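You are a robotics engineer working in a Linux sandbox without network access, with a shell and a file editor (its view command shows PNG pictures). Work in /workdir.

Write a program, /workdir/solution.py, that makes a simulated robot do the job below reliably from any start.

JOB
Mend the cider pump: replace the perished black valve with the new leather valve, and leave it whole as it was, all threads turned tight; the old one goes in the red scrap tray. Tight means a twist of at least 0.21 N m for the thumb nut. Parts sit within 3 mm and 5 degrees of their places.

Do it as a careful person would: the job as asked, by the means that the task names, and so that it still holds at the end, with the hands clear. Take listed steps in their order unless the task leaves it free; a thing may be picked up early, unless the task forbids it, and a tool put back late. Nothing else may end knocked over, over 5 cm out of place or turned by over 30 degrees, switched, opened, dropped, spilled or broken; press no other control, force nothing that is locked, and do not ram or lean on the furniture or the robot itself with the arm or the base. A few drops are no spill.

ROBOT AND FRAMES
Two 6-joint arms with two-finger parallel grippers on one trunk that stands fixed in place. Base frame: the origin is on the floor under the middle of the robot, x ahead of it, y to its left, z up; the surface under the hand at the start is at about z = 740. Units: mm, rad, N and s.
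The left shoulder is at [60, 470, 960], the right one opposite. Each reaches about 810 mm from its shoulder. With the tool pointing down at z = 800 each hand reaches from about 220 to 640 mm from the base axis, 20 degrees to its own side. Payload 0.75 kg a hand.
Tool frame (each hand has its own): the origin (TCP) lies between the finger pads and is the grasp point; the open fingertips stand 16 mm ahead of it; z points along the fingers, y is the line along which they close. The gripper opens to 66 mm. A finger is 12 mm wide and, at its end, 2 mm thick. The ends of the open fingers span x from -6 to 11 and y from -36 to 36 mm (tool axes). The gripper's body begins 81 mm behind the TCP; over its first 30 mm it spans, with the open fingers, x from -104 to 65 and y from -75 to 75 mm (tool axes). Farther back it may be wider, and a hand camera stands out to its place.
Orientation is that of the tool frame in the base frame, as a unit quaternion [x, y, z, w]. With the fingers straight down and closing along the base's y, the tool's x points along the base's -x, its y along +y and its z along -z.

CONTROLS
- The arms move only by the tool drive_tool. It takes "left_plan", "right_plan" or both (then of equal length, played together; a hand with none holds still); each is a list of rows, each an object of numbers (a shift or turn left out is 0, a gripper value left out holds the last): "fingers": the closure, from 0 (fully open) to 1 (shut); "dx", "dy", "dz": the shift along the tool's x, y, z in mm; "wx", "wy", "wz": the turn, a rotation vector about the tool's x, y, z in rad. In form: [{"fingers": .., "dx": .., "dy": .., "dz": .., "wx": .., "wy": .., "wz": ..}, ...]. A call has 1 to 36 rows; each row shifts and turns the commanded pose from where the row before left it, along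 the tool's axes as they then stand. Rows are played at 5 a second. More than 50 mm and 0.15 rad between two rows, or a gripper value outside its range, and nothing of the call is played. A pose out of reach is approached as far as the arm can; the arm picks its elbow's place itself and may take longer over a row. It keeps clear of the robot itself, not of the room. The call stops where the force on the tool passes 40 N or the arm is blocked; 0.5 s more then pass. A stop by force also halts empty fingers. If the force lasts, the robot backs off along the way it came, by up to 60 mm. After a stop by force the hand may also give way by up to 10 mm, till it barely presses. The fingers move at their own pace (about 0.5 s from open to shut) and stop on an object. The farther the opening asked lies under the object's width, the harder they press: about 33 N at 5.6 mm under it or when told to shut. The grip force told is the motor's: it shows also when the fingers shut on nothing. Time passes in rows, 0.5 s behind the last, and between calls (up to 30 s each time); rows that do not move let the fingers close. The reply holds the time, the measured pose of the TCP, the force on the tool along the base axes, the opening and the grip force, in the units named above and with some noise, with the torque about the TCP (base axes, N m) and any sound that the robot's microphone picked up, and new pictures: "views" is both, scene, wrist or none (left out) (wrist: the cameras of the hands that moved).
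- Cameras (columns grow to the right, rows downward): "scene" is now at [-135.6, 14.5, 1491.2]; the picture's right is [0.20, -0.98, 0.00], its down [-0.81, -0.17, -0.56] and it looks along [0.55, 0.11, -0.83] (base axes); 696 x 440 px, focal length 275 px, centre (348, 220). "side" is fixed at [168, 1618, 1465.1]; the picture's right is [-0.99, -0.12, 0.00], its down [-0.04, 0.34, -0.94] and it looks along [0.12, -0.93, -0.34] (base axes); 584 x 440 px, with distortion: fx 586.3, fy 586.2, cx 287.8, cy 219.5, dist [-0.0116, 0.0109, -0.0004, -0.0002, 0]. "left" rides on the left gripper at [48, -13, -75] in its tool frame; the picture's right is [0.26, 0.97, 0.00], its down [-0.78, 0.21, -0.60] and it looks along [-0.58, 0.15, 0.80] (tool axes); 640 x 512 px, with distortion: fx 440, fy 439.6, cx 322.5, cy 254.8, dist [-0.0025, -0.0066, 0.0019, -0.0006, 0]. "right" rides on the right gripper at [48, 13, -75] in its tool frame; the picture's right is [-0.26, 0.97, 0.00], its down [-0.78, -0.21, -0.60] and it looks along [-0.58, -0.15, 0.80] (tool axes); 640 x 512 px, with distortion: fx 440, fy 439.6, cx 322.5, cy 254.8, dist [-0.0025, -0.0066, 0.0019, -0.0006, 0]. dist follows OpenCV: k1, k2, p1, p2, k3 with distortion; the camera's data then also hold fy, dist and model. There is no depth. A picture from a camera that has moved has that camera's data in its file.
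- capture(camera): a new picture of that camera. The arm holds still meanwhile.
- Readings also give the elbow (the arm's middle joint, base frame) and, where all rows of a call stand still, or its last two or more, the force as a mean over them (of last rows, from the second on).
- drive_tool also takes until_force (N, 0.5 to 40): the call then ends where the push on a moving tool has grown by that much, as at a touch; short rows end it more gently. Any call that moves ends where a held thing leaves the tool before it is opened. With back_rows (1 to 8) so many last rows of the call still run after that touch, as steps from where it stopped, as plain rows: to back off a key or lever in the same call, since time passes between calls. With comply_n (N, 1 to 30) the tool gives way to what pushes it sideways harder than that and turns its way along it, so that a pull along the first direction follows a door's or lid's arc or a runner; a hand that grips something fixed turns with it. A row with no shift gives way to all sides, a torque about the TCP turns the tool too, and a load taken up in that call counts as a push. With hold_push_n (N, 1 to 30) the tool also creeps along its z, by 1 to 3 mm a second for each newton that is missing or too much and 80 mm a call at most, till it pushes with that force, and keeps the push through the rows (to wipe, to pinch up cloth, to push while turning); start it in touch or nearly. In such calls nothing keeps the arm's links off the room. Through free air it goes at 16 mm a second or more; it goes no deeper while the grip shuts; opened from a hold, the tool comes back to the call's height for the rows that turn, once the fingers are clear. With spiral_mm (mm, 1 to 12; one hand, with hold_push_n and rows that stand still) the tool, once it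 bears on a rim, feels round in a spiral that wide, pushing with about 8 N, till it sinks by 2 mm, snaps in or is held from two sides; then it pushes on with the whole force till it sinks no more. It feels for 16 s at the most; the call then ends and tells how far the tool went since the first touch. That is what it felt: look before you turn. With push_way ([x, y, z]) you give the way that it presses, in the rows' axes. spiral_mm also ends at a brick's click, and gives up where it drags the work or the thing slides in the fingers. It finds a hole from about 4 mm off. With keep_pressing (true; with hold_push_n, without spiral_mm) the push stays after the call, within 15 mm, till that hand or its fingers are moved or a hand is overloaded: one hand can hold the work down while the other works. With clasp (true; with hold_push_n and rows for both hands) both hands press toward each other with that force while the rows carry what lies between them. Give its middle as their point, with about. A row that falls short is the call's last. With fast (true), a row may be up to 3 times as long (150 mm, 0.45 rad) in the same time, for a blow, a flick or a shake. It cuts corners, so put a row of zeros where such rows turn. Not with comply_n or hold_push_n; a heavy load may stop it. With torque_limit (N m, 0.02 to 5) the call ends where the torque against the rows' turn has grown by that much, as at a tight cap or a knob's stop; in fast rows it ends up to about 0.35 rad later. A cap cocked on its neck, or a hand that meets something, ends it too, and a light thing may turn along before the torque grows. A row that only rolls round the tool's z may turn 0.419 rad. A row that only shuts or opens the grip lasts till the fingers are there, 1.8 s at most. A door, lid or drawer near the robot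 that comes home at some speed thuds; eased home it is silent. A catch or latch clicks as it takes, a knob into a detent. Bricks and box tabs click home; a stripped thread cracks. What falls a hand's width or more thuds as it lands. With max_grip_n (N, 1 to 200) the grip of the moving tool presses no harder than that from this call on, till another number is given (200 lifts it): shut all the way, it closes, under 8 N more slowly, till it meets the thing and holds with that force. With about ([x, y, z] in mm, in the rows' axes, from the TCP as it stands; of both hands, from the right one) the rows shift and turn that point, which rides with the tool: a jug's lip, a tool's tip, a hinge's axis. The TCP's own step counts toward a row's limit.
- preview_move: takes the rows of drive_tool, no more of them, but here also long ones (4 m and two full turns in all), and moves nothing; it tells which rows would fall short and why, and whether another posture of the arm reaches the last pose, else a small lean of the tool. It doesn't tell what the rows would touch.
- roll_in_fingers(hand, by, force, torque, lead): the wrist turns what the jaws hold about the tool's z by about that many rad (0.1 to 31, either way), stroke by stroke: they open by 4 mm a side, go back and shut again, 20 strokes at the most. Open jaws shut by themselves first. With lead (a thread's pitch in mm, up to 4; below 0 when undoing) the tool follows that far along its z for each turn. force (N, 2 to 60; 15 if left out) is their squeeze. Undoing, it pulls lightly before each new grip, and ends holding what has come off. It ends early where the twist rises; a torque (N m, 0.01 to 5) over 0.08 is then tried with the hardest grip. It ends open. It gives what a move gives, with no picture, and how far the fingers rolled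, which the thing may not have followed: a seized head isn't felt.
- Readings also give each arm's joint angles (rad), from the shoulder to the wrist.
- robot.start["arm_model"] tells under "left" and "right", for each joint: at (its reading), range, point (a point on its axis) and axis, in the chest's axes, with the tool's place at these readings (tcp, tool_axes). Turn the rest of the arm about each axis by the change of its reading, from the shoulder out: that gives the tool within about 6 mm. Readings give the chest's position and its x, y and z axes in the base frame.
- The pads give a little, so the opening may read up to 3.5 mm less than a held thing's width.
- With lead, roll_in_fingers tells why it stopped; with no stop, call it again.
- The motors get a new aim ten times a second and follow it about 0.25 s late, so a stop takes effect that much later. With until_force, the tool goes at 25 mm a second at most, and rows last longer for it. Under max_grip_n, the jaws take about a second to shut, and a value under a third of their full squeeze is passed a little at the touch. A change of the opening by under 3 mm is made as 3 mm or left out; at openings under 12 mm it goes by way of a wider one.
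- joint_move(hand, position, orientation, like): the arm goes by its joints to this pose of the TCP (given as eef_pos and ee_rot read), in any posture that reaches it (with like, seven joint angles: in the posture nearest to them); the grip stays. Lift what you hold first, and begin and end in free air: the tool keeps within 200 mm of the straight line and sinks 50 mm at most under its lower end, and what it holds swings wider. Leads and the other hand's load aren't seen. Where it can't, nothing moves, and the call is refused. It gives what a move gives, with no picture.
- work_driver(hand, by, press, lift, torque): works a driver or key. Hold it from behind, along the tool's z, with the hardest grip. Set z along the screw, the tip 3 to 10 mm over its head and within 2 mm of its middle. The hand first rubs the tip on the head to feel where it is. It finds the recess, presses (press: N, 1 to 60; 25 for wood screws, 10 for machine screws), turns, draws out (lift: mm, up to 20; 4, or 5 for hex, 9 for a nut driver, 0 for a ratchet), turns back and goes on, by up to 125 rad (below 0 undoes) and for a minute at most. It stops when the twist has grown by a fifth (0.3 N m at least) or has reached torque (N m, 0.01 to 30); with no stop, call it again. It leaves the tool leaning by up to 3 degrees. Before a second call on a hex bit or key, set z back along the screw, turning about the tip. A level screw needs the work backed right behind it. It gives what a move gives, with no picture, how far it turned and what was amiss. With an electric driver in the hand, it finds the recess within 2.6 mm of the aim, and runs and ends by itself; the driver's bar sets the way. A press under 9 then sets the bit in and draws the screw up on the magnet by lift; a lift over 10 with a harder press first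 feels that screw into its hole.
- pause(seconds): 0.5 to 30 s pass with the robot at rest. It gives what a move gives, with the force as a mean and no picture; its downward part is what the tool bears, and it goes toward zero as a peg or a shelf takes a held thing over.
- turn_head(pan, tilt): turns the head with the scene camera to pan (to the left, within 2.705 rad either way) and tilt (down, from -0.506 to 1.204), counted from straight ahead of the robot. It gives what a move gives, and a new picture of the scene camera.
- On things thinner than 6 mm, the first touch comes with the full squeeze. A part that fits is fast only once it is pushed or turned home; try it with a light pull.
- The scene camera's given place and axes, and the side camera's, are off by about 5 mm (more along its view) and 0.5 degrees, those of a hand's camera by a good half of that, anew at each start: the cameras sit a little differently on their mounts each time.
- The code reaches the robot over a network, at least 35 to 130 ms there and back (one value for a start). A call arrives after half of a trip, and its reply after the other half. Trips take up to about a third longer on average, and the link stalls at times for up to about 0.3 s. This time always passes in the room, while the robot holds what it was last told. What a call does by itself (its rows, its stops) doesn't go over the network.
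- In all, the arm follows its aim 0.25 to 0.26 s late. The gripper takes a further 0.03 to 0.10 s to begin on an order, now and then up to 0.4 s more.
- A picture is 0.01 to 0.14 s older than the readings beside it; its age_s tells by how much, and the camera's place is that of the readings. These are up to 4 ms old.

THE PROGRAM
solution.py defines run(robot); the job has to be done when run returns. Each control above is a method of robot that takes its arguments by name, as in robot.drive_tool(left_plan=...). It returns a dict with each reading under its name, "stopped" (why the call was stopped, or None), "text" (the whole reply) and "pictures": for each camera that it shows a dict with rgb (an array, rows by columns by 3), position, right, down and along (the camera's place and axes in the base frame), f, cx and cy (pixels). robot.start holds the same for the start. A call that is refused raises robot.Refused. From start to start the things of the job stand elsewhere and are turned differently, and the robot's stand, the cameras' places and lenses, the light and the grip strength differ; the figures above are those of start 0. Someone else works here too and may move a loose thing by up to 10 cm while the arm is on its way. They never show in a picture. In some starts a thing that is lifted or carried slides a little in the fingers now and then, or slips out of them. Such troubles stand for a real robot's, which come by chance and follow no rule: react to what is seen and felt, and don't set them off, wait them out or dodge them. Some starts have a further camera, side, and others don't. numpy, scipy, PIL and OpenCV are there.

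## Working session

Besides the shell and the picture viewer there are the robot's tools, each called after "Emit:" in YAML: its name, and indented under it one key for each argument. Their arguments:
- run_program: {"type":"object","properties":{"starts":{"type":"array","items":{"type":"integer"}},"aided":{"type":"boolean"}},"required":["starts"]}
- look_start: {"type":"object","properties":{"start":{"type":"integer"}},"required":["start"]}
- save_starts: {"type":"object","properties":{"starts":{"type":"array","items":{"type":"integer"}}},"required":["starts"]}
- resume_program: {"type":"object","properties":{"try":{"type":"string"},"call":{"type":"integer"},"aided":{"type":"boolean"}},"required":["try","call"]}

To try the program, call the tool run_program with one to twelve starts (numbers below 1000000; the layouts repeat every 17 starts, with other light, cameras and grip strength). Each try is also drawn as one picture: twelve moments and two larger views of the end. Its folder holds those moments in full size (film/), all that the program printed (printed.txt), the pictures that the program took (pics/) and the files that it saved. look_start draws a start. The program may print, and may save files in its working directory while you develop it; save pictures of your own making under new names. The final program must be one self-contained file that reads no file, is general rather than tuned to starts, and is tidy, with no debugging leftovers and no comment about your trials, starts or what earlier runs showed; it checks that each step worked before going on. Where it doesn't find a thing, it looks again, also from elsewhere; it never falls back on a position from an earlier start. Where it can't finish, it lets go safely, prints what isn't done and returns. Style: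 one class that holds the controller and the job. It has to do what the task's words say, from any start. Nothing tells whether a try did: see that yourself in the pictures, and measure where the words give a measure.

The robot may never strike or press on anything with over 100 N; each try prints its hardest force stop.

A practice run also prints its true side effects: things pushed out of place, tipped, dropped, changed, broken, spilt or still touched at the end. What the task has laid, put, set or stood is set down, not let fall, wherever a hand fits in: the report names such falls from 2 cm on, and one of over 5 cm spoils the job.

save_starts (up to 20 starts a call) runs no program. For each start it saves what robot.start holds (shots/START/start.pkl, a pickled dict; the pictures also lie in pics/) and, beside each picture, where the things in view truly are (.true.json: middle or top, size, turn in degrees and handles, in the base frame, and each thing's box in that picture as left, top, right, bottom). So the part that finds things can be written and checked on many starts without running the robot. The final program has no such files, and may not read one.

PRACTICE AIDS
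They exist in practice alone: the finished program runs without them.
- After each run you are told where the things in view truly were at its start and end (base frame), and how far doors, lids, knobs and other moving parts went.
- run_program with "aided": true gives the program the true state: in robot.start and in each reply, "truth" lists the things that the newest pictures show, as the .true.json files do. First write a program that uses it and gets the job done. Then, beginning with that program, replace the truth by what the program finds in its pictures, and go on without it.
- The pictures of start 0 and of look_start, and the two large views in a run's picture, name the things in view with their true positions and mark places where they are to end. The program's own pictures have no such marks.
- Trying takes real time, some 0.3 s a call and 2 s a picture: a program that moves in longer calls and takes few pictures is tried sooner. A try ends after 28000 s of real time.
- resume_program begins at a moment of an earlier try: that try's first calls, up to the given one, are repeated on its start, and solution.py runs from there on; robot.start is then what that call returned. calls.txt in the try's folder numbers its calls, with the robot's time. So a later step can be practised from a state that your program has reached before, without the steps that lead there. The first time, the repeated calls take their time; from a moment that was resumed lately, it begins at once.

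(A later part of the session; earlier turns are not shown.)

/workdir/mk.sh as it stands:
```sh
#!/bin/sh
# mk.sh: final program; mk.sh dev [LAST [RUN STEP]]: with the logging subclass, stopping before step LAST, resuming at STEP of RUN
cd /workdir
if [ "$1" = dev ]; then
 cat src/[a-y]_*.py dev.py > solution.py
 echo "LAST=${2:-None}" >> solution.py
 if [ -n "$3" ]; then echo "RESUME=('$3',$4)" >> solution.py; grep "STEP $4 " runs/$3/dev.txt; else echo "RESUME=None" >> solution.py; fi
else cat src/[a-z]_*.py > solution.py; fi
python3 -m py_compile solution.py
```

```bash
cd /workdir && cat src/m_core.py src/n_world.py
```

```text
# ---------------------------------------------------------------- the controller and the job

SIDES = {'left': 1, 'right': -1}
FULL_WIDTH = 66.0
FOOT_SPREAD = np.array([50, 50, 0.5])
TURNS = np.arange(-31, 32) * 0.1
# A detour goes back along the fingers, up, toward the shoulder and aside, and leans the tool outward.
SHORT_DETOURS = [(back, up, inward, 0, 0) for back, up, inward in (
    (0, 0, 0), (50, 0, 0), (0, 50, 0), (0, 15, 60), (70, 60, 0), (0, 75, 70), (0, 140, 0), (0, 130, 130), (0, 230, 40))]
WIDE_DETOURS = SHORT_DETOURS + list(product((0,), (25, 90, 170), (0, 80), (-110, 0, 110), (0, 0.4)))
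LOOKOUTS = [(x, y) for x in (300, 470) for y in (-360, -60, 60, 360)]
PARKING = [(x, y) for x in range(285, 450, 32) for y in range(-440, 441, 40)]
TIGHT, FIRM = 0.25, 0.34


class PumpMender:
    """Controls both arms and does the job.

    A LookupError names a part that is not as expected and has to be looked for; a RuntimeError ends the job."""

    def __init__(self, robot):
        self.robot, self.now = robot, robot.start
        chest = frame(self.now['chest position'], np.array(self.now['chest axes']).T)
        self.arms = {hand: make_arm(self.now['arm_model'][hand], chest) for hand in SIDES}
        self.motors = {hand: Record(aim=self.joints(hand), lag=np.column_stack([0 * PLAY, PLAY]),
                                    doubt=np.array([np.diag([play, play / 3]) ** 2 for play in PLAY]),
                                    fixed_at=self.joints(hand), resting=False) for hand in SIDES}
        size = len(ERROR_SPREAD)
        self.slots = {'left': slice(0, size), 'right': slice(size, 2 * size), 'foot': slice(2 * size, None)}
        self.belief = np.zeros(2 * size + 3)
        self.doubt = np.diag(np.r_[ERROR_SPREAD, ERROR_SPREAD, FOOT_SPREAD] ** 2)
        self.mounts, self.things = {}, {}

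    # ------------------------------------------------------------ where the hands are

    def read(self, hand):
        return frame(self.now[hand + '_eef_pos'], Rotation.from_quat(self.now[hand + '_ee_rot']).as_matrix())

    def joints(self, hand):
        coarse, fine = np.array(self.now[hand + '_joint angles'])[MOVING], solve(self.arms[hand], self.read(hand))
        return fine if fine is not None and np.abs(fine - coarse).max() < 0.03 else coarse

    def width(self, hand):
        return float(self.now[hand + '_width'])

    def tool_at(self, hand, joints):
        """The best guess of the tool's true pose at these joint readings."""
        read = forward(self.arms[hand], joints)[0]
        return nudged(read, error_terms(self.arms[hand], joints) @ self.belief[self.slots[hand]], read[:3, 3])

    def tool(self, hand):
        read, terms = self.read(hand), error_terms(self.arms[hand], self.joints(hand))
        return nudged(read, terms @ self.belief[self.slots[hand]], read[:3, 3])

    def joints_for(self, hand, pose):
        """The joint readings at which the tool truly is at the pose; None if it is out of reach."""
        arm = self.arms[hand]
        joints = solve(arm, pose)
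        for _ in range(3):
            if joints is not None:
                offset = error_terms(arm, joints) @ self.belief[self.slots[hand]]
                joints = solve(arm, nudged(pose, -offset, pose[:3, 3]))
        return joints

    def learn(self, hand, seen, middle):
        """Takes a fit of the pump's foot into the belief about the hand's offsets and the foot's place."""
        foot, tool, joints = self.pose('foot'), self.tool(hand), self.joints(hand)
        drift = np.zeros(len(self.belief))
        travelled = min(1.0, 0.05 + np.linalg.norm(joints - self.motors[hand].fixed_at))
        drift[self.slots[hand]][-6:], drift[self.slots['foot']] = travelled * ERROR_REST ** 2, (0.05, 0.05, 4e-6)
        self.doubt, self.motors[hand].fixed_at = self.doubt + np.diag(drift), joints
        pivot = apply(seen.pose, middle)
        slope = np.zeros((6, len(self.belief)))
        slope[:, self.slots[hand]] = -carried(pivot - tool[:3, 3]) @ error_terms(self.arms[hand], joints)
        slope[:, self.slots['foot']] = carried(pivot - foot[:3, 3])[:, [0, 1, 5]]
        noise = 4 * np.linalg.inv(seen.weight)
        surprise = np.r_[pivot - apply(foot, middle), turn_of(seen.pose @ inverse(foot))]
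        if surprise @ np.linalg.solve(slope @ self.doubt @ slope.T + noise, surprise) > 40:
            self.doubt[self.slots['foot'], self.slots['foot']] += np.diag(FOOT_SPREAD ** 2)
        gain = self.doubt @ slope.T @ np.linalg.inv(slope @ self.doubt @ slope.T + noise)
        self.belief = self.belief + gain @ surprise
        self.doubt = self.doubt - gain @ slope @ self.doubt
        x, y, yaw = self.belief[self.slots['foot']]
        self.note('foot', 'table', standing(x, y, TABLE, yaw))

    # ------------------------------------------------------------ driving the joints

    def drive(self, hand, rows, **options):
        self.now = self.robot.drive_tool(**{hand + '_plan': rows}, **options)
        self.motors[hand].resting = False
        if self.now['stopped']:
            self.motors[hand].aim = self.joints(hand)
            self.motors[hand].doubt[:, 0, 0] += PLAY ** 2
        return self.now['stopped']

    def send(self, hand, aims):
        """Leads the motors' aim through the joint angles."""
        motors = self.motors[hand]
        poses = [forward(self.arms[hand], joints)[0] for joints in [motors.aim] + list(aims)]
        rows, motors.aim = rows_through(between(poses, 49.0, 0.148)), aims[-1]
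        for first in range(0, len(rows), 36):
            if self.drive(hand, rows[first:first + 36]):
                break
        return self.now['stopped']

    def note_lag(self, hand, ways, before):
        """Learns each joint's sag and play from where it came to rest after a push in the given way."""
        motors, joints = self.motors[hand], self.joints(hand)
        motors.doubt += np.diag([1, 0.1]) * (PLAY ** 2 * (0.005 + np.linalg.norm(joints - before)))[:, None, None]
        for joint in np.flatnonzero(ways):
            way, doubt = ways[joint], motors.doubt[joint]
            slope = np.array([1, way])
            surprise = motors.aim[joint] - joints[joint] - slope @ motors.lag[joint]
            if abs(joints[joint] - before[joint]) < 0.0012:
                surprise = way * max(way * surprise + JERK[joint], 0)
            gain = doubt @ slope / (slope @ doubt @ slope + JERK[joint] ** 2)
            motors.lag[joint] += gain * surprise
            doubt -= np.outer(gain, slope @ doubt)
        motors.lag[:, 1] = np.clip(motors.lag[:, 1], 0.4 * PLAY, 2.5 * PLAY)

    def glide(self, hand, path, pace, free=True):
        """Leads the joints along the path, taking up their play; only a free move teaches their lag."""
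        before, (sag, play) = self.joints(hand), self.motors[hand].lag.T
        path = paced(self.arms[hand], [before] + path, pace)
        slack, aims = np.zeros(6), []
        for last, joints in zip([before] + list(path), path):
            slack = np.clip(slack + (joints - last) / 0.002, -1, 1)
            aims.append(joints + sag + slack * play)
        stopped = self.send(hand, aims)
        if free and not stopped:
            self.note_lag(hand, np.trunc(slack), before)
        return stopped

    def straight(self, hand, start, goal):
        """The joint path that takes the tool straight to the goal; None if it leaves the arm's reach."""
        path = [self.joints_for(hand, pose) for pose in between([start, goal], 18.0, 0.1)[1:]]
        return None if any(joints is None for joints in path) else path

    def swing(self, hand, start, goal):
        """The joint path to the goal on which all joints turn evenly."""
        first, last = self.joints_for(hand, start), self.joints_for(hand, goal)
        if first is None or last is None:
            return None
        return list(np.linspace(first, last, int(np.linalg.norm(last - first) / 0.06) + 2)[1:])

    def move(self, hand, goal, pace=12.0, free=True):
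        path = self.straight(hand, self.tool(hand), goal)
        if path is None:
            raise RuntimeError(f'a pose is out of the reach of the {hand} arm')
        return self.glide(hand, path, pace, free)

    def edge(self, hand, goal, scale, point, free=True):
        """One small step to the goal with as few joints as will do."""
        tool, before, (sag, play) = self.tool(hand), self.joints(hand), self.motors[hand].lag.T
        slopes = carried(tool[:3, :3] @ point) @ forward(self.arms[hand], before)[2]
        step = best_step(slopes / scale[:, None], gap(tool, goal, point) / scale)
        brink = before + sag + np.sign(step) * play
        if not self.send(hand, [brink + 0.3 * step, brink + step]) and free:
            self.note_lag(hand, np.sign(step), before)

    def settle(self, hand, goal, within, point=(0, 0, 0), tries=8):
        """Edges the tool to the goal: within is how far the point may lie aside and up, and it may tilt and turn."""
        scale = np.repeat(within, (2, 1, 2, 1))
        for _ in range(tries):
            if np.linalg.norm(gap(self.tool(hand), goal, point) / scale) < 1:
                break
            self.edge(hand, goal, scale, point)

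    def lower(self, hand, goal, point, deepest=-8.0):
        """Edges straight down over the goal till the load bears, or to deepest; gives the height over the goal."""
        height = aim = -gap(self.tool(hand), goal, point)[2]
        while height > deepest + 1:
            aim, before = max(aim - 4.5, height - 10, min(deepest, aim - 2)), height
            self.edge(hand, backed(goal, up=aim), np.array([1, 1, 2, 0.025, 0.025, 0.02]), point, free=False)
            height = -gap(self.tool(hand), goal, point)[2]
            if height - aim > 6 and before - height < 1.2:
                break
        return height

    def relax(self, hand):
        """Takes all push off the joints, so that they neither press nor creep."""
        self.send(hand, [self.joints(hand) + self.motors[hand].lag[:, 0]])

    def jaws(self, hand, width):
        self.drive(hand, [{'fingers': float(np.clip(1 - width / FULL_WIDTH, 0, 1))}])
        return self.width(hand)

    # ------------------------------------------------------------ where the parts are

    def pose(self, name):
        if name == 'table':
            return np.eye(4)
        if name in SIDES:
            return self.tool(name)
        return self.pose(self.things[name].parent) @ self.things[name].place

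    def note(self, name, parent, pose):
        self.things[name] = Record(parent=parent, place=inverse(self.pose(parent)) @ pose)

    def group(self, name):
        """The part or hand, with all that rests on it."""
        return [name] + [member for child, thing in self.things.items() if thing.parent == name
                         for member in self.group(child)]

    def holder(self, name):
        return next((hand for hand in SIDES if name in self.group(hand)), None)

    def scene(self, without=()):
        return [(PARTS[name], self.pose(name)) for name in self.things if name not in without]

    def shape(self, name):
        """The names and solids of what is fitted to a picture together with the part."""
        names = [member for member in self.group(name) if member in (name, 'barrel', 'head', 'knob')]
        back = inverse(self.pose(name))
        return names, [solid for member in names for solid in placed(PARTS[member].solids, back @ self.pose(member))]

    # ------------------------------------------------------------ looking

    def calibrate_cameras(self):
        for hand in SIDES:
            picture = self.now['pictures'][hand]
            self.mounts[hand], _ = calibrate(picture, inverse(self.read(hand)) @ camera_pose(picture), self.width(hand))

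    def view(self, hand):
        picture = self.robot.capture(camera=hand)['pictures'][hand]
        view = make_view(picture, self.tool(hand) @ self.mounts[hand])
        mask_fingers(view, self.mounts[hand], self.width(hand))
        return view

    def match(self, view, name, guesses, spread, reach, alone=False):
        """The best fit of a part near one of the guesses; None if the picture doesn't show it there."""
        names, solids = ([name], PARTS[name].solids) if alone else self.shape(name)
        others = [(thing.solids, pose) for thing, pose in self.scene(names + ['dish'])]
        fits = [fit(view, solids, guess, np.repeat(spread, (2, 1, 2, 1)), others, reach) for guess in guesses]
        fits = [seen for seen in fits if seen.quality >= PARTS[name].quality and seen.colour >= PARTS[name].colour
                and seen.count >= (90 if name == 'foot' else 25)]
        return max(fits, key=lambda seen: seen.quality + seen.colour / 2, default=None)

    def discover(self, hand, view, name):
        """Searches the whole picture for a part that stands on the table, and notes it if it is there."""
        guesses = scan(view, self.shape(name)[1], PARTS[name].yaws, 4)
        seen = self.match(view, name, guesses, (25, 20, 0.08, 0.2 if len(PARTS[name].yaws) > 1 else 0.001), 24)
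        if seen is None or abs(seen.pose[2, 3] - TABLE) > 45:
            return False
        x, y, z = seen.pose[:3, 3]
        if name == 'foot':
            self.belief[self.slots['foot']] = x, y, heading(seen.pose[:3, 0])
            self.doubt[self.slots['foot'], self.slots['foot']] += np.diag(FOOT_SPREAD ** 2)
            z = TABLE
        self.note(name, 'table', standing(x, y, z, heading(seen.pose[:3, 0])))
        return True

    def fix(self, hand, view):
        """Learns from the picture how the hand stands to the pump."""
        for reach in (21, 75):
            seen = self.match(view, 'foot', [self.pose('foot')], (25, 25, 0.1, 0.1), reach)
            if seen is not None:
                self.learn(hand, seen, middle_of(self.shape('foot')[1]))
                view.pose = self.tool(hand) @ self.mounts[hand]
                return
        raise LookupError('foot')

    def sight(self, hand, name, view=None):
        """Looks at a part that is not in the hand and notes where it stands."""
        view = view or self.view(hand)
        parent = self.things[name].parent
        if name in self.group('foot'):
            self.fix(hand, view)
            if name not in ('guard', 'new valve') or parent != 'foot':
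                return
        turning = 0.1 if name in ('tray', 'barrel') else 0.001
        for reach in (24, 90):
            spread, reach = ((3, 0.3, 0.003, 0.001), 18) if parent == 'foot' else ((15, 8, 0.02, turning), reach)
            seen = self.match(view, name, [self.pose(name)], spread, reach)
            if seen is not None:
                return self.note(name, parent, standing(*seen.pose[:3, 3], heading(seen.pose[:3, 0])))
        raise LookupError(name)

    def check_hold(self, hand, name, view):
        """Makes sure that the part is still in the fingers, and notes how it sits there."""
        least, most = PARTS[name].widths
        if not least < self.width(hand) < most:
            raise LookupError(name)
        seen = self.match(view, name, [self.pose(name)], (2.5, 4, 0.03, 0.001), 30, alone=True)
        if seen is not None:
            self.note(name, hand, seen.pose)

    def gaze(self, hand, target, distance):
        """Brings the hand's camera to that distance from the target, with the target above the fingertips."""
        mount, radial = self.mounts[hand], heading(target - self.arms[hand].shoulder)
        for lean, share in product((0.0, 0.25, 0.5), (0.5, 0, 1)):
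            axes = aimed(share * radial, lean)
            tool = frame(target - axes @ (mount[:3, :3] @ unit((0, -0.22, 1)) * distance + mount[:3, 3]), axes)
            if self.merit(hand, [tool], self.outside(hand), self.scene(self.group(hand))) > 0.95:
                self.travel(hand, tool)
                return True
        return False

    def seek(self, *names):
        """Looks over the table, beginning where the first part was last seen, till all the parts are found."""
        last = self.pose(names[0])[:2, 3]
        spots = sorted(LOOKOUTS, key=lambda spot: np.linalg.norm(spot - last))
        missing = list(names)
        for distance, (x, y) in product((400, 340), [last] + spots):
            hand = 'left' if y >= 0 else 'right'
            if self.holder('barrel') == hand or not self.gaze(hand, np.array([x, y, TABLE + 50]), distance):
                continue
            view = self.view(hand)
            found = [name for name in missing if self.discover(hand, view, name)]
            missing = [name for name in missing if name not in found or not self.confirm(name)]
            if not missing:
                return
        raise RuntimeError('I cannot find the ' + ' and the '.join(missing))

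    def confirm(self, name):
        """Has a second, nearer look at a part that seems to have been found."""
        middle = self.pose(name)[:3, 3] + UP * PARTS[name].top / 2
        hand = 'left' if middle[1] >= 0 else 'right'
        try:
            self.gaze(hand, middle, 330 if name == 'foot' else 280)
            self.sight(hand, name)
        except LookupError:
            return False
        return True
```

```bash
cd /workdir && cat src/o_plan.py; cat dev.py
```

```text
    # ------------------------------------------------------------ finding room

    def outside(self, hand):
        """Points, in the tool's axes, all over the hand and what it holds."""
        back = inverse(self.tool(hand))
        return np.vstack([hand_skin(self.width(hand))] + [apply(back @ self.pose(name), PARTS[name].skin)
                                                          for name in self.group(hand)[1:]])

    def merit(self, hand, tools, points, scene):
        """From 1 down, how well the arm reaches all the poses and how much room it has there."""
        arm, worst, postures = self.arms[hand], 1.0, []
        for tool in tools:
            postures.append(self.joints_for(hand, tool))
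            worst = min(worst, ease(arm, postures[-1]) / (0.3 if tool is tools[0] else 0.12))
            if worst < 0.2:
                return worst
        for tool, joints in zip(tools, postures):
            worst = min(worst, room(arm, joints, tool, points, scene))
            if worst < 0.2:
                break
        return worst

    def merits(self, hand, name, tools):
        """The merit and the joints of each pose for gripping the part or letting go; the wrist stays off the back."""
        thing = PARTS[name]
        points, scene = hand_skin(thing.opening, tips=False), self.scene(self.group(name))
        merits = [-1.0 if tool[0, 2] < -0.15 and tool[0, 3] - 230 * tool[0, 2] > 490 else
                  self.merit(hand, [tool, backed(tool, up=thing.lift), backed(tool, thing.standoff)], points, scene)
                  for tool in tools]
        return np.array(merits), np.array([self.joints_for(hand, tool) if merit > 0 else np.zeros(6)
                                           for tool, merit in zip(tools, merits)])

    def strain(self, name, first, last):
        """What it costs in merit to carry the part from one posture to another; the barrel has to stay upright."""
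        change = np.abs(last - first).max(-1)
        return 0.03 * change + (change > 1.9) * (name == 'barrel')

    def best_turn(self, name, parent, place, turns):
        """The turn of its place at which the held part is best set down, and the merit of that."""
        hand, places = self.holder(name), [place @ standing(0, 0, 0, angle) for angle in turns]
        merits, postures = self.merits(hand, name, [self.goal(name, parent, option) for option in places])
        merits = merits - self.strain(name, self.joints(hand), postures)
        return places[safest(merits)], merits.max()

    def passable(self, hand, path, ends, points, scene):
        """Whether the path keeps room enough, but for what it lacks close to its ends (pairs of place and room)."""
        arm, lean = self.arms[hand], self.tool(hand)[2, :3]
        if path is None or np.abs(np.diff(path, axis=0)).max(initial=0) > 0.4:
            return False
        for joints in path[2::4] + path[::4] + path[1::2]:
            tool = self.tool_at(hand, joints)
            needed = min([1.8] + [slack - 0.3 + np.linalg.norm(tool[:3, 3] - place) / 45 for place, slack in ends])
            tilted = self.holder('barrel') == hand and np.linalg.norm(tool[2, :3] - lean) > 0.15
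            if ease(arm, joints) < 0.02 or tilted or room(arm, joints, tool, points, scene) < needed:
                return False
        return True

    def route(self, hand, goal):
        """A clear way to the goal as joint paths: drawing back, crossing over, and coming in."""
        start, points, scene = self.tool(hand), self.outside(hand), self.scene(self.group(hand))
        ends = [(tool[:3, 3], room(self.arms[hand], self.joints(hand), tool, points, scene)) for tool in (start, goal)]
        for detours in (SHORT_DETOURS, WIDE_DETOURS):
            ways = [[(start, [], 0)], [(goal, [], 0)]]
            for (found, end), (back, up, inward, aside, lean) in product(zip(ways, (start, goal)), detours[1:]):
                way = heading(self.arms[hand].shoulder - end[:3, 3])
                via, sideways = backed(end, back, up), level(way + np.pi / 2)
                via = nudged(via, np.r_[level(way) * inward + sideways * aside, sideways * lean], via[:3, 3])
                leg = self.straight(hand, start, via) if end is start else self.straight(hand, via, goal)
                if self.passable(hand, leg, ends, points, scene):
                    found.append((via, leg, back + up + inward + abs(aside) + 200 * lean))
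            pairs = sorted(product(*ways), key=lambda pair: pair[0][2] + pair[1][2])
            for ((first, leaving, _), (last, coming, _)), crossing in product(pairs, (self.straight, self.swing)):
                across = crossing(hand, first, last)
                if self.passable(hand, across, ends, points, scene):
                    return leaving, across, coming
        raise RuntimeError(f'I find no clear way for the {hand} hand')

    def travel(self, hand, goal):
        self.rest('left' if hand == 'right' else 'right')
        self.follow(hand, goal)

    def follow(self, hand, goal):
        paces = (12, 16, 12) if self.holder('barrel') == hand else (22, 38, 22)
        for path, pace in zip(self.route(hand, goal), paces):
            if path and self.glide(hand, path, pace):
                raise LookupError('foot')

    def rest(self, hand):
        """Takes the hand out of the way, high up on its own side."""
        if not self.motors[hand].resting:
            self.follow(hand, frame((300, 380 * SIDES[hand], 1060), DOWN))
            self.motors[hand].resting = True

    def parking(self, name):
        """Free places on the table for the part, the handiest first."""
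        here, size = self.pose(name)[:2, 3], PARTS[name].radius + (45 if name == 'barrel' else 0)
        scene, places = self.scene(self.group(name)), []
        for x, y in PARKING:
            spot = np.array([[x, y, TABLE + 3], [x, y, TABLE + 20]])
            free = min(distance(thing.solids, pose, spot).min() for thing, pose in scene) - size
            cost = np.linalg.norm(spot[0, :2] - here) + 3 * max(0, 70 - free) + 2 * max(0, 180 - abs(y))
            if name == 'barrel':
                cost += sum(8 * max(0, 230 - np.linalg.norm(spot[0, :2] - self.pose(site)[:2, 3] + (60, 0)))
                            for site in ('foot', 'dish', 'tray')) + 5 * max(0, 240 - abs(y))
            if free > 25:
                places.append((cost, x, y))
        return [standing(x, y, TABLE) for _, x, y in sorted(places)]

    def grip_for(self, name, targets, hands, keep_yaw=False, leans=None):
        """The hand and hold that take the part from where it stands to the first target that serves."""
        source, best, tables = self.pose(name), Record(merit=0.45, hand=None), {}
        for target, lean, hand in product(targets, leans or PARTS[name].leans, hands):
            holds = [grasp(name, way, lean) for way in TURNS]
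            if (hand, lean) not in tables:
                tables[hand, lean] = self.merits(hand, name, [source @ hold for hold in holds])
            here, first = tables[hand, lean]
            here = here * np.where((name == 'barrel') & (np.abs(TURNS - np.pi / 2) > 0.5), 0.7, 1)
            if here.max() <= best.merit:
                continue
            there, last = self.merits(hand, name, [target @ hold for hold in holds])
            merits = np.minimum(here[:, None], there) - self.strain(name, first[:, None], last)
            merits = merits.diagonal() if keep_yaw else merits.max(1)
            if merits.max() > best.merit:
                best = Record(merit=merits.max() + 0.05, hand=hand, hold=holds[safest(merits)], target=target)
            if best.merit > 0.85:
                break
        return best if best.hand else None

    def own_hands(self, name):
        """Both hands, the one on the part's side first."""
        aside = self.pose(name)[1, 3] - (self.pose('foot')[1, 3] if name in NUTS else 0)
        return sorted(SIDES, key=lambda hand: -SIDES[hand] * aside)

    def turning(self, name, hands, arcs):
        """The best strokes for a nut, by rolling the wrist alone or in true arcs about the rod; None if none."""
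        seat, scene = self.pose('foot') @ SEATS[name][1], self.scene([name])
        points, best = hand_skin(PARTS[name].opening, tips=False), None
        longest = 1.0 if arcs else 1.5
        for lean, hand in product((0.0, 0.07, 0.14, 0.25, 0.37, 0.5, 0.6), hands):
            bonus = -2 * lean - 0.3 * hands.index(hand)
            radial = heading(-apply(inverse(seat), self.arms[hand].shoulder))
            for slant in (0.0,) if arcs or not lean else (0.0, -0.35, 0.35, -0.7, 0.7):
                if best and best.score > longest + bonus - 0.01:
                    break
                base = grasp(name, radial + slant, lean)
                turns = [way for way in TURNS if arcs or lean < 0.2 or abs(way) < np.arcsin(0.2 / lean)]
                tools = [seat @ turned(base, way, arcs) for way in turns]
                first, count = longest_run([
                    ease(self.arms[hand], self.joints_for(hand, backed(tool, PARTS[name].standoff, 7))) > 0.05
                    and self.merit(hand, [tool, backed(tool, up=7)], points, scene) > 0.6 for tool in tools])
                span = min(0.1 * (count - 1), longest)
                if span > 0.55 and (not best or span + bonus > best.score):
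                    best = Record(score=span + bonus, hand=hand, span=span, lean=lean,
                                  hold=turned(base, turns[first] + 0.05 * (count - 1), arcs))
        return best

    def strokes_for(self, name, arcs):
        strokes = self.turning(name, self.own_hands(name), arcs)
        if strokes is None:
            raise RuntimeError(f'neither hand can turn the {name}')
        return strokes

import pickle,time,traceback
np.set_printoptions(suppress=True,linewidth=200,precision=1)
TRUE={'foot':'cider pump foot','barrel':'copper barrel','head':'pump head','guard':'valve guard','old valve':'perished black valve','new valve':'new leather valve','tray':'red scrap tray'}
class Counted:
    def __init__(s,r,n=0): s.r=r;s.n=n;s.start=r.start;s.Refused=r.Refused;s.truth=None
    def __getattr__(s,k):
        def call(**a):
            out=getattr(s.r,k)(**a);s.n+=1
            if k=='capture': s.truth=out.get('truth')
            for l in out['text'].split('\n'):
                if 'sound' in l.lower() or 'hear' in l.lower(): print('  #%d SOUND'%s.n,l[:150])
            if out.get('stopped'): print('  #%d STOP'%s.n,out['stopped'][:130])
            return out
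        return call
class Dev(PumpMender):
    STATE=('motors','belief','doubt','mounts','things','arms')
    def __init__(s,robot):
        s.log=[];s.marks={};s.first=0
        if RESUME:
            L=pickle.load(open('/workdir/runs/%s/log.pkl'%RESUME[0],'rb'));n,st=L['marks'][RESUME[1]]
            s.robot=Counted(robot,n);s.now=st.pop('now');s.__dict__.update(pickle.loads(st['p']));s.first=RESUME[1];s.slots=st['slots'];s.marks={k:v for k,v in L['marks'].items() if k<RESUME[1]}
        else: super().__init__(Counted(robot))
    def p(s,*a): print('  #%d t%.0f'%(s.robot.n,s.now['time']),*a)
    def view(s,h):
        v=super().view(h);v.i=len(s.log)
        s.log.append(dict(h=h,tag='#%d'%s.robot.n,jpg=cv2.imencode('.jpg',v.rgb,[1,95])[1],pose=v.pose,focal=v.focal,centre=v.centre,mount=s.mounts[h],width=s.width(h),tool=s.tool(h),truth=s.robot.truth,world={n:s.pose(n) for n in s.things},fits=[]))
        return v
    def match(s,view,name,guesses,spread,reach,alone=False):
        global fit
        old=fit;got=[]
        def spy(*a): got.append(old(*a));return got[-1]
        fit=spy
        try: r=super().match(view,name,guesses,spread,reach,alone)
        finally: fit=old
        if got:
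            b=r or max(got,key=lambda f:f.quality+f.colour/2)
            s.log[view.i]['fits'].append((name,alone,b.pose,view.pose,r is not None,b.quality,b.colour,b.count))
            s.p('v%d %s %s q%.2f c%.2f n%d'%(view.i,name,'ok' if r else 'BAD',b.quality,b.colour,b.count),'d',b.pose[:3,3]-guesses[0][:3,3] if len(guesses)==1 else b.pose[:3,3],'tilt %.1f'%np.degrees(np.arccos(min(1,b.pose[2,2]))),s.err(name,b.pose) if name!='foot' else '')
        return r
    def err(s,name,pose):
        T=[o for o in s.robot.truth or [] if 'centre' in o and o['name']==TRUE.get(name,'thumb nut')]
        if not T: return ''
        o=min(T,key=lambda o:np.linalg.norm(pose[:2,3]-o['centre'][:2]));c=apply(pose,(0,-17.5*(name=='head'),o['size'][2]/2-(name=='head')))
        F=[o for o in s.robot.truth if 'centre' in o and o['name']==TRUE['foot']]
        off=np.r_[s.pose('foot')[:2,3]-F[0]['centre'][:2],0] if F else 0
        return 'err %s true %s yaw %.0f tilt %.0f'%(c-o['centre']-off,o['centre'],o['yaw'],o['tilt'])
    def lower(s,h,goal,point,deepest=-8.):
        r=super().lower(h,goal,point,deepest);s.p('lower %.1f aside'%r,gap(s.tool(h),goal,point)[:2],'F',s.now[h+'_contact_force']);return r
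    def settle(s,h,goal,within,point=(0,0,0),tries=8):
        n=s.robot.n;super().settle(h,goal,within,point,tries);g=gap(s.tool(h),goal,point);s.p('settle x%d'%(s.robot.n-n),g[:3],np.degrees(g[3:]))
    def clamp(s,h,n):
        try: super().clamp(h,n)
        finally: s.p('clamp',h,n,s.width(h),s.now[h+'_gripper_force'])
    def comes_away(s,h):
        z=s.tool(h)[2,3];r=super().comes_away(h);s.p('pull',r,'%.1f'%(s.tool(h)[2,3]-z),s.width(h));return r
    def wring(s,h,n): r=super().wring(h,n);s.p('wring %.2f'%r,s.width(h));return r
    def recover(s,n): s.p('RECOVER',n);super().recover(n)
    def turning(s,n,hands,arcs):
        b=super().turning(n,hands,arcs)
        if b: s.p('turning',arcs,b.hand,'span %.1f lean %.2f'%(b.span,b.lean))
        return b
    def take(s,n,g): s.p('take',n,g.hand,'lean %.2f merit %.2f to'%(np.arccos(-g.hold[2,2]),g.merit),g.target[:3,3]);super().take(n,g)
    def follow(s,h,g):
        t=s.now['time'];super().follow(h,g);s.p('went',h,g[:3,3],'off',s.tool(h)[:3,3]-g[:3,3],'%.0fs'%(s.now['time']-t))
    def steps(s): return super().steps()[s.first:LAST]
    def persist(s,step,*a):
        k=s.first;s.first+=1;s.p('=== STEP',k,a[0])
        s.marks[k]=(s.robot.n,dict(p=pickle.dumps({n:getattr(s,n) for n in s.STATE}),slots=s.slots,now={n:v for n,v in s.now.items() if n!='pictures'}))
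        super().persist(step,*a)
def run(robot):
    import sys,os,io,contextlib
    d=Dev(robot);buf=io.StringIO()
    try:
        with contextlib.redirect_stdout(buf):
            try: d.mend()
            except Exception: print(traceback.format_exc())
    finally:
        t=buf.getvalue();open('dev.txt','w').write(t);pickle.dump(dict(log=d.log,marks=d.marks),open('log.pkl','wb'))
        print('t%.0f'%d.now['time'],' | '.join([l.strip()[:110] for l in t.split('\n') if any(k in l for k in ('RECOVER','Stopped','SOUND','Error','could not'))][:8]),'| steps done:',t.count('Done:'))
```

```bash
cd /workdir && cat src/p_job.py src/z_run.py
```

```text
    # ------------------------------------------------------------ taking and putting

    def approach(self, hand, name, hold):
        """Brings the open jaws round the part, looking at it twice on the way in."""
        self.jaws(hand, PARTS[name].opening)
        for _ in range(4):
            planned = self.pose(name)
            self.travel(hand, backed(planned @ hold, PARTS[name].standoff))
            self.sight(hand, name)
            if np.linalg.norm(gap(planned, self.pose(name), (0, 0, 0))[:3]) < 14:
                break
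            if self.merits(hand, name, [self.pose(name) @ hold])[0].max() < 0.3:
                raise LookupError(None)
        near = backed(self.pose(name) @ hold, 0.6 * PARTS[name].standoff)
        self.move(hand, near)
        self.settle(hand, near, (2, 4, 0.04, 0.04), tries=3)
        self.sight(hand, name)
        self.move(hand, backed(self.pose(name) @ hold, 2), pace=9)
        self.centre(hand, name, hold)

    def centre(self, hand, name, hold):
        self.settle(hand, self.pose(name) @ hold, (1.2, 1.6, 0.03, 0.03), PARTS[name].pad)
        self.relax(hand)

    def clamp(self, hand, name):
        least, most = PARTS[name].widths
        if not least < self.jaws(hand, 0) < most:
            self.withdraw(hand, name)
            raise LookupError(name)

    def withdraw(self, hand, name):
        self.jaws(hand, PARTS[name].opening)
        self.move(hand, backed(self.tool(hand), 0.75 * PARTS[name].standoff))

    def lift(self, hand, name):
        """Takes the part in the shut jaws over from what it stood on."""
        place = inverse(self.tool(hand)) @ self.pose(name)
        place[1, 3] -= apply(place, UP * PARTS[name].height)[1]
        self.things[name] = Record(parent=hand, place=place)
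        self.motors[hand].doubt[:, 0, 0] += PLAY ** 2 * (name == 'barrel')
        above = backed(self.tool(hand), up=PARTS[name].lift)
        if name == 'barrel':
            self.things['knob'].place = SUNK_KNOB
            for height in (-34, -28, -22, -16, -10):
                self.settle(hand, backed(above, up=height), (2, 3, 0.03, 0.03), tries=2)
        self.move(hand, above, pace=7)
        self.check_hold(hand, name, self.view(hand))

    def take(self, name, grip):
        self.approach(grip.hand, name, grip.hold)
        self.clamp(grip.hand, name)
        self.lift(grip.hand, name)

    def goal(self, name, parent, place):
        """The tool's pose that has the held part at a place on the parent."""
        return self.pose(parent) @ place @ inverse(self.things[name].place)

    def point(self, name, height=0.0):
        """A point on the axis of the held part, in the tool's axes."""
        return apply(self.things[name].place, UP * height)

    def review(self, hand, name, parent):
        """Looks at the held part and at what it is to stand on."""
        view = self.view(hand)
        if parent != 'table':
            self.sight(hand, parent, view)
        self.check_hold(hand, name, view)
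        return view

    def bring(self, name, parent, place, turns):
        """Carries the held part to just over its place, at the best of the turns; gives the place so turned."""
        hand = self.holder(name)
        for _ in range(4):
            chosen, merit = self.best_turn(name, parent, place, turns)
            if merit < 0.15:
                raise LookupError(None)
            planned = self.goal(name, parent, chosen)
            self.travel(hand, backed(planned, up=PARTS[name].lift))
            self.review(hand, name, parent)
            if np.linalg.norm(gap(planned, self.goal(name, parent, chosen), self.point(name))[:3]) < 12:
                return chosen
        raise LookupError(parent)

    def release(self, name, parent, place):
        hand = self.holder(name)
        self.relax(hand)
        pose, target = self.pose(name), self.pose(parent) @ place
        self.note(name, parent, standing(*pose[:2, 3], target[2, 3], heading(pose[:3, 0])))
        self.withdraw(hand, name)
        self.sight(hand, name)

    def put(self, name, parent, place, keep_yaw=False):
        """Sets the held part down at a place on the parent."""
        hand, exact = self.holder(name), parent == 'foot'
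        place = self.bring(name, parent, place, [0.0] if keep_yaw else TURNS)
        if name == 'barrel' and exact:
            self.insert_barrel(hand)
            return self.release(name, parent, place)
        for _ in range(4):
            hover = backed(self.goal(name, parent, place), up=17 if exact else 8)
            self.move(hand, hover, pace=7)
            self.settle(hand, hover, (1.5 if exact else 5, 3, 0.025, 0.04), self.point(name))
            if exact:
                self.review(hand, name, parent)
                self.settle(hand, backed(self.goal(name, parent, place), up=11), (0.8, 2.5, 0.025, 0.03), self.point(name))
            height = self.lower(hand, self.goal(name, parent, place), self.point(name), -5 if exact else -14)
            if height < (3 if exact else 9):
                return self.release(name, parent, place)
        raise LookupError(None)

    def persist(self, step, *arguments):
        """Tries a step until it says that it is done, setting right what goes amiss on the way."""
        amiss = []
        for _ in range(8):
            try:
                while amiss:
                    self.recover(amiss[-1])
                    amiss.pop()
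                if step(*arguments):
                    return
            except LookupError as trouble:
                amiss = [name for name in amiss if name != trouble.args[0]] + [trouble.args[0]]
        raise RuntimeError(f'it went wrong too often with the {arguments[0]}')

    def recover(self, name):
        """Looks for a part that was not where it should be, and frees the hands."""
        hand = self.holder(name)
        if hand:
            self.note(name, 'table', standing(*self.pose(name)[:2, 3], TABLE))
        if name:
            self.seek(name)
        for hand in SIDES:
            for held in self.group(hand)[1:2]:
                self.set_aside(held)

    def set_aside(self, name):
        for enough, spot in product((0.85, 0.4), self.parking(name)):
            if self.best_turn(name, 'table', spot, TURNS)[1] > enough:
                return self.put(name, 'table', spot)
        raise RuntimeError(f'there is no room for the {name}')

    def park(self, name):
        """Takes a part off the pump and stands it on the table."""
        if self.things[name].parent != 'table':
            grip = self.grip_for(name, self.parking(name)[:60], self.own_hands(name))
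            if grip is None:
                raise RuntimeError(f'I cannot get at the {name}')
            self.take(name, grip)
            self.put(name, 'table', grip.target)
        return True

    def fetch(self, name, target, hands, keep_yaw=False, leans=None):
        """Takes up a part so that it can go to the target, passing it across the table if one hand can't do both."""
        for _ in range(3):
            grip = self.grip_for(name, [target], hands, keep_yaw, leans)
            if grip is not None:
                return self.take(name, grip)
            self.pass_across(name, target, hands, leans)
        raise RuntimeError(f'I cannot get the {name} to its place')

    def pass_across(self, name, target, hands, leans):
        now = self.things[name]
        ends = [self.arms[hand].shoulder for hand in SIDES] if len(hands) > 1 else [self.arms[hands[0]].shoulder]
        for spot in sorted(self.parking(name), key=lambda spot: np.linalg.norm(spot[:3, 3] - ends, axis=1).max())[:30]:
            self.things[name] = Record(parent='table', place=spot)
            onward = self.grip_for(name, [target], hands, leans=leans)
            self.things[name] = now
            grip = onward and self.grip_for(name, [spot], self.own_hands(name))
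            if grip and min(grip.merit, onward.merit) > 0.55:
                self.take(name, grip)
                return self.put(name, 'table', spot)
        raise RuntimeError(f'I find no place to pass the {name} across')

    def install(self, name, parent, place, within):
        """Brings a part to its place on the parent; tells whether it stands within so many mm of it."""
        keep_yaw = name in ('guard', 'barrel')
        self.fetch(name, self.pose(parent) @ place, self.own_hands(name), keep_yaw)
        self.put(name, parent, place, keep_yaw)
        return np.linalg.norm(self.things[name].place[:2, 3] - place[:2, 3]) < within

    # ------------------------------------------------------------ the barrel, with the head and plunger on it

    def check_head(self, hand, free):
        """Notes how the loose head lies on the held barrel; gives the gap under it, which is none if it is free."""
        view = self.review(hand, 'barrel', 'foot')
        seen = self.match(view, 'head', [self.pose('head')], (3, 3, 0.02, 0.06), 24, alone=True)
        if seen is None:
            return 0.0
        place = inverse(self.pose('barrel')) @ seen.pose
        self.things['head'].place = standing(*place[:2, 3], 100, heading(place[:3, 0]))
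        if free:
            self.things['barrel'].place = self.things['barrel'].place @ frame(UP * (place[2, 3] - 100))
        return place[2, 3] - 100

    def insert_barrel(self, hand):
        """Threads the barrel over the guard, the head's ears over the rods, and the barrel into its socket."""
        seat = SEATS['barrel'][1]
        for attempt in range(8):
            self.check_head(hand, free=True)
            upright = standing(0, 0, 0, -heading(self.things['head'].place[:3, 0]))
            aside = level(2.4 * attempt) * min(attempt, 2) * 0.8
            over_guard = self.goal('barrel', 'foot', frame(aside + self.things['guard'].place[:3, 3]) @ upright)
            self.settle(hand, backed(over_guard, up=31), (0.9, 2, 0.015, 0.02), self.point('barrel'))
            if self.lower(hand, over_guard, self.point('barrel'), 21) < 24.5 and self.thread_ears(hand):
                seated = self.goal('barrel', 'foot', seat @ upright)
                self.settle(hand, backed(seated, up=7), (0.9, 2, 0.015, 0.03), self.point('barrel'), tries=4)
                if self.lower(hand, seated, self.point('barrel'), -5) < 2.7:
                    self.things['knob'].place = SEATS['knob'][1]
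                    return
            self.settle(hand, backed(over_guard, up=33), (2.5, 3, 0.03, 0.03), self.point('barrel'), tries=4)
        raise LookupError(None)

    def thread_ears(self, hand):
        for attempt in range(6):
            self.check_head(hand, free=True)
            aside = level(2.4 * attempt) * min(attempt, 2) * 0.5
            head = frame(aside) @ SEATS['barrel'][1] @ SEATS['head'][1]
            goal = self.goal('barrel', 'foot', head @ inverse(self.things['head'].place))
            point = self.point('barrel', 100)
            self.settle(hand, backed(goal, up=20), (0.8, 2, 0.02, 0.012), point)
            self.lower(hand, goal, point, 9)
            if self.check_head(hand, free=False) < 3:
                return True
            self.settle(hand, backed(goal, up=21), (2, 2, 0.03, 0.03), point, tries=4)
        return False

    # ------------------------------------------------------------ the nuts

    def stroke(self, hand, name, angle, **options):
        """Opens, rolls back by the angle, shuts, and rolls the nut on by it (anticlockwise)."""
        count = int(abs(angle) / 0.4) + 1
        opening = {'fingers': 1 - (PARTS[name].opening - 2) / FULL_WIDTH}
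        back, ahead = [opening] + [{'wz': angle / count}] * count + [{}, {'fingers': 1.0}], [{'wz': -angle / count}] * count
        if options:
            self.drive(hand, back)
        stopped = self.drive(hand, ahead if options else back + ahead, **options)
        if self.width(hand) < PARTS[name].widths[0]:
            self.withdraw(hand, name)
            raise LookupError('foot')
        place = self.things[name].place
        place[2, 3] = np.clip(place[2, 3] + angle * THREAD_PITCH / (2 * np.pi), SEATS[name][1][2, 3], ROD_TOP)
        return stopped

    def recentre(self, hand, name, hold):
        self.jaws(hand, PARTS[name].opening)
        self.sight(hand, name)
        self.move(hand, self.pose(name) @ hold, pace=30)
        self.centre(hand, name, hold)

    def spin(self, name, strokes, angle):
        """Turns a nut on its rod by about the angle; the hand stays round it."""
        span = np.sign(angle) * strokes.span
        hold = turned(strokes.hold, span / 2, False)
        self.approach(strokes.hand, name, hold)
        for count in range(1, int(angle / span) + 2):
            if self.stroke(strokes.hand, name, span) or count % 7 == 0:
                self.recentre(strokes.hand, name, hold)

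    def comes_away(self, hand):
        """Pulls lightly at the nut in the jaws; tells whether it follows."""
        start = self.tool(hand)
        self.move(hand, backed(start, up=12), pace=4, free=False)
        if self.tool(hand)[2, 3] - start[2, 3] > 5:
            return True
        self.relax(hand)
        return False

    def unscrew(self, name):
        """Turns a nut off its rod and stands it on the table."""
        if self.things[name].parent != 'foot':
            return True
        strokes = self.strokes_for(name, arcs=False)
        self.spin(name, strokes, 5 + (ROD_TOP - self.things[name].place[2, 3]) / THREAD_PITCH * 2 * np.pi)
        self.withdraw(strokes.hand, name)
        arcs = self.strokes_for(name, arcs=True)
        self.approach(arcs.hand, name, arcs.hold)
        self.clamp(arcs.hand, name)
        nut = inverse(self.tool(arcs.hand)) @ self.pose(name)
        if not self.comes_away(arcs.hand):
            self.things[name].place[2, 3] -= 1.5
            self.withdraw(arcs.hand, name)
            return False
        self.note(name, 'foot', self.tool(arcs.hand) @ nut)
        self.lift(arcs.hand, name)
        self.set_aside(name)
        return True

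    def start_thread(self, name):
        """Sets a nut on the tip of its rod and turns it till the thread has caught."""
        if self.things[name].parent == 'foot':
            return True
        tip = frame((SEATS[name][1][0, 3], 0, ROD_TOP))
        plans = filter(None, (self.turning(name, [hand], arcs=True) for hand in SIDES))
        direct = [arcs for arcs in plans if self.grip_for(name, [self.pose('foot') @ tip], [arcs.hand], leans=[arcs.lean])]
        arcs = max(direct, key=lambda plan: plan.score) if direct else self.strokes_for(name, arcs=True)
        hand, first = arcs.hand, turned(arcs.hold, arcs.span / 2, True)
        self.fetch(name, self.pose('foot') @ tip, [hand], leans=[arcs.lean])
        way = heading(first[:3, 1]) - heading(inverse(self.things[name].place)[:3, 1])
        place = self.bring(name, 'foot', tip, [way])
        for _ in range(6):
            self.move(hand, backed(self.goal(name, 'foot', place), up=6), pace=8)
            for _ in range(2):
                self.review(hand, name, 'foot')
                self.settle(hand, backed(self.goal(name, 'foot', place), up=4), (0.7, 1.8, 0.03, 0.06), self.point(name))
            self.lower(hand, self.goal(name, 'foot', place), self.point(name), -5)
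            self.swivel(hand, self.point(name), -arcs.span)
            if not self.comes_away(hand):
                self.things[name] = Record(parent='foot', place=tip)
                self.withdraw(hand, name)
                return True
        raise LookupError(None)

    def swivel(self, hand, point, angle):
        """Turns the motors' aim about the upright through a point of the tool, keeping its push."""
        arm, tool = self.arms[hand], self.tool(hand)
        aim = forward(arm, self.motors[hand].aim)[0]
        axis = aim[:3, :3] @ tool[2, :3]
        aims = [solve(arm, nudged(aim, np.r_[0, 0, 0, axis * angle * share], apply(aim, point)))
                for share in np.arange(1, 9) / 8]
        self.send(hand, [joints for joints in aims if joints is not None])

    def tighten(self, name):
        """Turns a nut down to the head, and then on in small steps till the wrist feels it tight."""
        strokes = self.strokes_for(name, arcs=False)
        hand, seat = strokes.hand, SEATS[name][1][2, 3]
        self.spin(name, strokes, -max(0.1, (self.things[name].place[2, 3] - seat) / THREAD_PITCH * 2 * np.pi - 12))
        last = turned(strokes.hold, -strokes.span / 2, False)
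        for count in range(1, int(40 / strokes.span)):
            if self.stroke(hand, name, -strokes.span, torque_limit=0.15):
                self.recentre(hand, name, turned(strokes.hold, min(0.3, strokes.span / 2), False))
                if self.wring(hand, name) >= TIGHT:
                    self.withdraw(hand, name)
                    return True
                self.recentre(hand, name, last)
            elif count % 7 == 0:
                self.recentre(hand, name, last)
        self.withdraw(hand, name)
        return False

    def wring(self, hand, name):
        """Turns the nut on by small steps; gives the greatest twist that it took."""
        self.clamp(hand, name)
        most = 0.0
        for _ in range(10):
            self.send(hand, [self.motors[hand].aim - (0, 0, 0, 0, 0, 0.07)] * 2)
            most = max(most, -self.read(hand)[:3, 2] @ self.now[hand + '_wrist_torque'])
            if most > FIRM:
                break
        self.relax(hand)
        return most

    # ------------------------------------------------------------ the job

    def survey(self):
        """Finds the pump, the new valve and the tray."""
        self.calibrate_cameras()
        for hand in SIDES:
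            self.jaws(hand, 0)
        for name in ('foot', 'new valve', 'tray'):
            self.note(name, 'table', standing(np.mean(BENCH[0]), 0, 0))
        for name, (parent, place) in SEATS.items():
            self.things[name] = Record(parent=parent, place=place.copy())
        self.seek('foot')
        self.seek('new valve', 'tray')
        self.note('dish', 'table', standing(*self.pose('new valve')[:2, 3], TABLE))
        for hand in SIDES:
            if self.gaze(hand, self.pose('foot')[:3, 3] + UP * 90, 300):
                self.sight(hand, 'foot')
        return True

    def steps(self):
        valve_seat = SEATS['old valve']
        return ([('find the parts', lambda _: self.survey(), 'search')]
                + [(f'take off the {nut}', self.unscrew, nut) for nut in NUTS]
                + [('lift off the barrel, plunger and head', self.park, 'barrel'),
                   ('take out the valve guard', self.park, 'guard'),
                   ('lay the old valve in the scrap tray', self.install, 'old valve', 'tray', TRAY_FLOOR, 25),
                   ('seat the new valve', self.install, 'new valve', *valve_seat, 2.7),
                   ('put back the valve guard', self.install, 'guard', *SEATS['guard'], 1.8),
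                   ('put back the barrel, plunger and head', self.install, 'barrel', *SEATS['barrel'], 5)]
                + [(f'start the {nut} on its rod', self.start_thread, nut) for nut in NUTS[::-1]]
                + [(f'tighten the {nut}', self.tighten, nut) for nut in NUTS])

    def let_go(self):
        """Sets down whatever is still held, and takes the hands clear."""
        for hand in SIDES:
            try:
                for name in self.group(hand)[1:2]:
                    self.set_aside(name)
                self.rest(hand)
            except (LookupError, RuntimeError, self.robot.Refused) as trouble:
                print(f'The {hand} hand could not be cleared: {trouble}')

    def mend(self):
        steps = self.steps()
        try:
            while steps:
                self.persist(*steps[0][1:])
                print('Done:', steps.pop(0)[0])
        except (LookupError, RuntimeError, self.robot.Refused) as trouble:
            print(f'Stopped, as {trouble}. Not done:', '; '.join(step[0] for step in steps))
        self.let_go()


def run(robot):
    PumpMender(robot).mend()
```

```bash
cd /workdir && sh mk.sh dev 8 && tail -3 solution.py
```

```text
        print('t%.0f'%d.now['time'],' | '.join([l.strip()[:110] for l in t.split('\n') if any(k in l for k in ('RECOVER','Stopped','SOUND','Error','could not'))][:8]),'| steps done:',t.count('Done:'))
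LAST=8
RESUME=None
```

Emit:
run_program:
  starts: [9,0,5]
  aided: true

```text
start 9: the program ran to its end; ended at 424 s after 178 calls; force stops 0; side effects: none; picture: runs/029_start9/film.png
truly, at the start (base frame, mm): cider pump foot middle [377.0, 117.0, 822.0], turned -83.0 degrees; new leather valve middle [450.0, 490.0, 753.0], turned -90.0 degrees; copper barrel middle [377.0, 117.0, 836.0], turned -83.0 degrees; pump plunger middle [377.0, 117.0, 875.0], turned -83.0 degrees; pump head middle [359.0, 115.0, 899.0], turned -83.0 degrees; thumb nut middle [371.0, 174.0, 905.0], turned -83.0 degrees; thumb nut middle [384.0, 59.0, 905.0], turned -83.0 degrees; plunger grip middle [377.0, 117.0, 946.0], turned -83.0 degrees; red scrap tray top [514.0, -104.0, 744.0], turned -76.0 degrees; white spares dish middle [450.0, 490.0, 746.0], turned -90.0 degrees; pump leaflet middle [694.0, 260.0, 873.0], turned -79.0 degrees; red scrap tray middle [514.0, -104.0, 752.0], turned -76.0 degrees
truly, at the end (base frame, mm): cider pump foot middle [393.0, 119.0, 822.0], turned -75.0 degrees; new leather valve middle [450.0, 490.0, 753.0], turned -90.0 degrees; copper barrel middle [393.0, 119.0, 836.0], turned -75.0 degrees; pump plunger middle [393.0, 120.0, 875.0], turned -76.0 degrees; pump head middle [376.0, 114.0, 899.0], turned -75.0 degrees; thumb nut middle [383.0, 321.0, 749.0], turned 133.0 degrees; thumb nut middle [408.0, 63.0, 908.0], turned 62.0 degrees; plunger grip middle [393.0, 120.0, 946.0], turned -76.0 degrees; red scrap tray top [514.0, -104.0, 744.0], turned -76.0 degrees; white spares dish middle [450.0, 490.0, 746.0], turned -90.0 degrees
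t424 #152 t353 RECOVER foot | Stopped, as a pose is out of the reach of the right arm. Not done: take off the second nut; lift off the barre | steps done: 2

start 0: the program ran to its end; ended at 509 s after 253 calls; force stops 3, the hardest at 40 N; side effects: cp barrel is still touched; picture: runs/029_start0/film.png
truly, at the start (base frame, mm): cider pump foot middle [391.0, 52.0, 822.0], turned -109.0 degrees; new leather valve middle [450.0, 390.0, 753.0], turned -90.0 degrees; copper barrel middle [391.0, 52.0, 836.0], turned -109.0 degrees; pump plunger middle [391.0, 52.0, 875.0], turned -109.0 degrees; pump head middle [374.0, 58.0, 899.0], turned -109.0 degrees; thumb nut middle [410.0, 107.0, 905.0], turned -109.0 degrees; thumb nut middle [372.0, -3.0, 905.0], turned -109.0 degrees; plunger grip middle [391.0, 52.0, 946.0], turned -109.0 degrees; red scrap tray top [457.0, -178.0, 744.0], turned -85.0 degrees; red scrap tray middle [457.0, -178.0, 752.0], turned -85.0 degrees
truly, at the end (base frame, mm): cider pump foot middle [391.0, 52.0, 822.0], turned -110.0 degrees; new leather valve middle [450.0, 390.0, 753.0], turned -90.0 degrees; copper barrel middle [388.0, 48.0, 838.0], turned -110.0 degrees; pump plunger middle [390.0, 51.0, 877.0], turned -111.0 degrees; pump head middle [373.0, 58.0, 901.0], turned -109.0 degrees; thumb nut middle [288.0, 198.0, 749.0], turned 67.0 degrees; thumb nut middle [317.0, -199.0, 749.0], turned 40.0 degrees; plunger grip middle [391.0, 53.0, 947.0], turned -111.0 degrees; red scrap tray middle [457.0, -178.0, 752.0], turned -85.0 degrees; pump leaflet middle [680.0, 28.0, 873.0], turned -85.0 degrees; white spares dish middle [450.0, 390.0, 746.0], turned -90.0 degrees
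t509 #252 t504 RECOVER foot | Stopped, as I find no clear way for the right hand. Not done: lift off the barrel, plunger and head; take out  | The right hand could not be cleared: foot | steps done: 3

start 5: the program ran to its end; ended at 700 s after 335 calls; force stops 1, the hardest at 49 N; side effects: none; picture: runs/029_start5/film.png
truly, at the start (base frame, mm): cider pump foot middle [375.0, 69.0, 822.0], turned -59.0 degrees; new leather valve middle [405.0, 363.0, 753.0], turned -94.0 degrees; copper barrel middle [375.0, 69.0, 836.0], turned -59.0 degrees; pump plunger middle [375.0, 69.0, 875.0], turned -59.0 degrees; pump head middle [359.0, 60.0, 899.0], turned -59.0 degrees; thumb nut middle [345.0, 119.0, 905.0], turned -59.0 degrees; thumb nut middle [405.0, 19.0, 905.0], turned -59.0 degrees; plunger grip middle [375.0, 69.0, 946.0], turned -59.0 degrees; red scrap tray top [439.0, -249.0, 744.0], turned -77.0 degrees; red scrap tray middle [439.0, -249.0, 752.0], turned -77.0 degrees
truly, at the end (base frame, mm): cider pump foot middle [375.0, 69.0, 822.0], turned -59.0 degrees; new leather valve middle [405.0, 363.0, 753.0], turned -94.0 degrees; copper barrel middle [375.0, 69.0, 836.0], turned -59.0 degrees; pump plunger middle [375.0, 69.0, 875.0], turned -59.0 degrees; pump head middle [359.0, 59.0, 899.0], turned -60.0 degrees; thumb nut middle [282.0, 241.0, 749.0], turned 141.0 degrees; thumb nut middle [397.0, 44.0, 909.0], turned 38.0 degrees; plunger grip middle [375.0, 69.0, 946.0], turned -59.0 degrees; red scrap tray top [439.0, -249.0, 744.0], turned -77.0 degrees; white spares dish middle [405.0, 363.0, 746.0], turned -94.0 degrees; red scrap tray middle [439.0, -249.0, 752.0], turned -77.0 degrees
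t700 #199 t400 RECOVER foot | #216 t442 RECOVER foot | #237 t488 RECOVER foot | #254 t527 RECOVER foot | #273 t568 RECOVER foot | #294 t611 RECOVER foot | #314 t652 RECOVER foot | Stopped, as it went wrong too often with the second nut. Not done: take off the second nut; lift off the barre | steps done: 2
```

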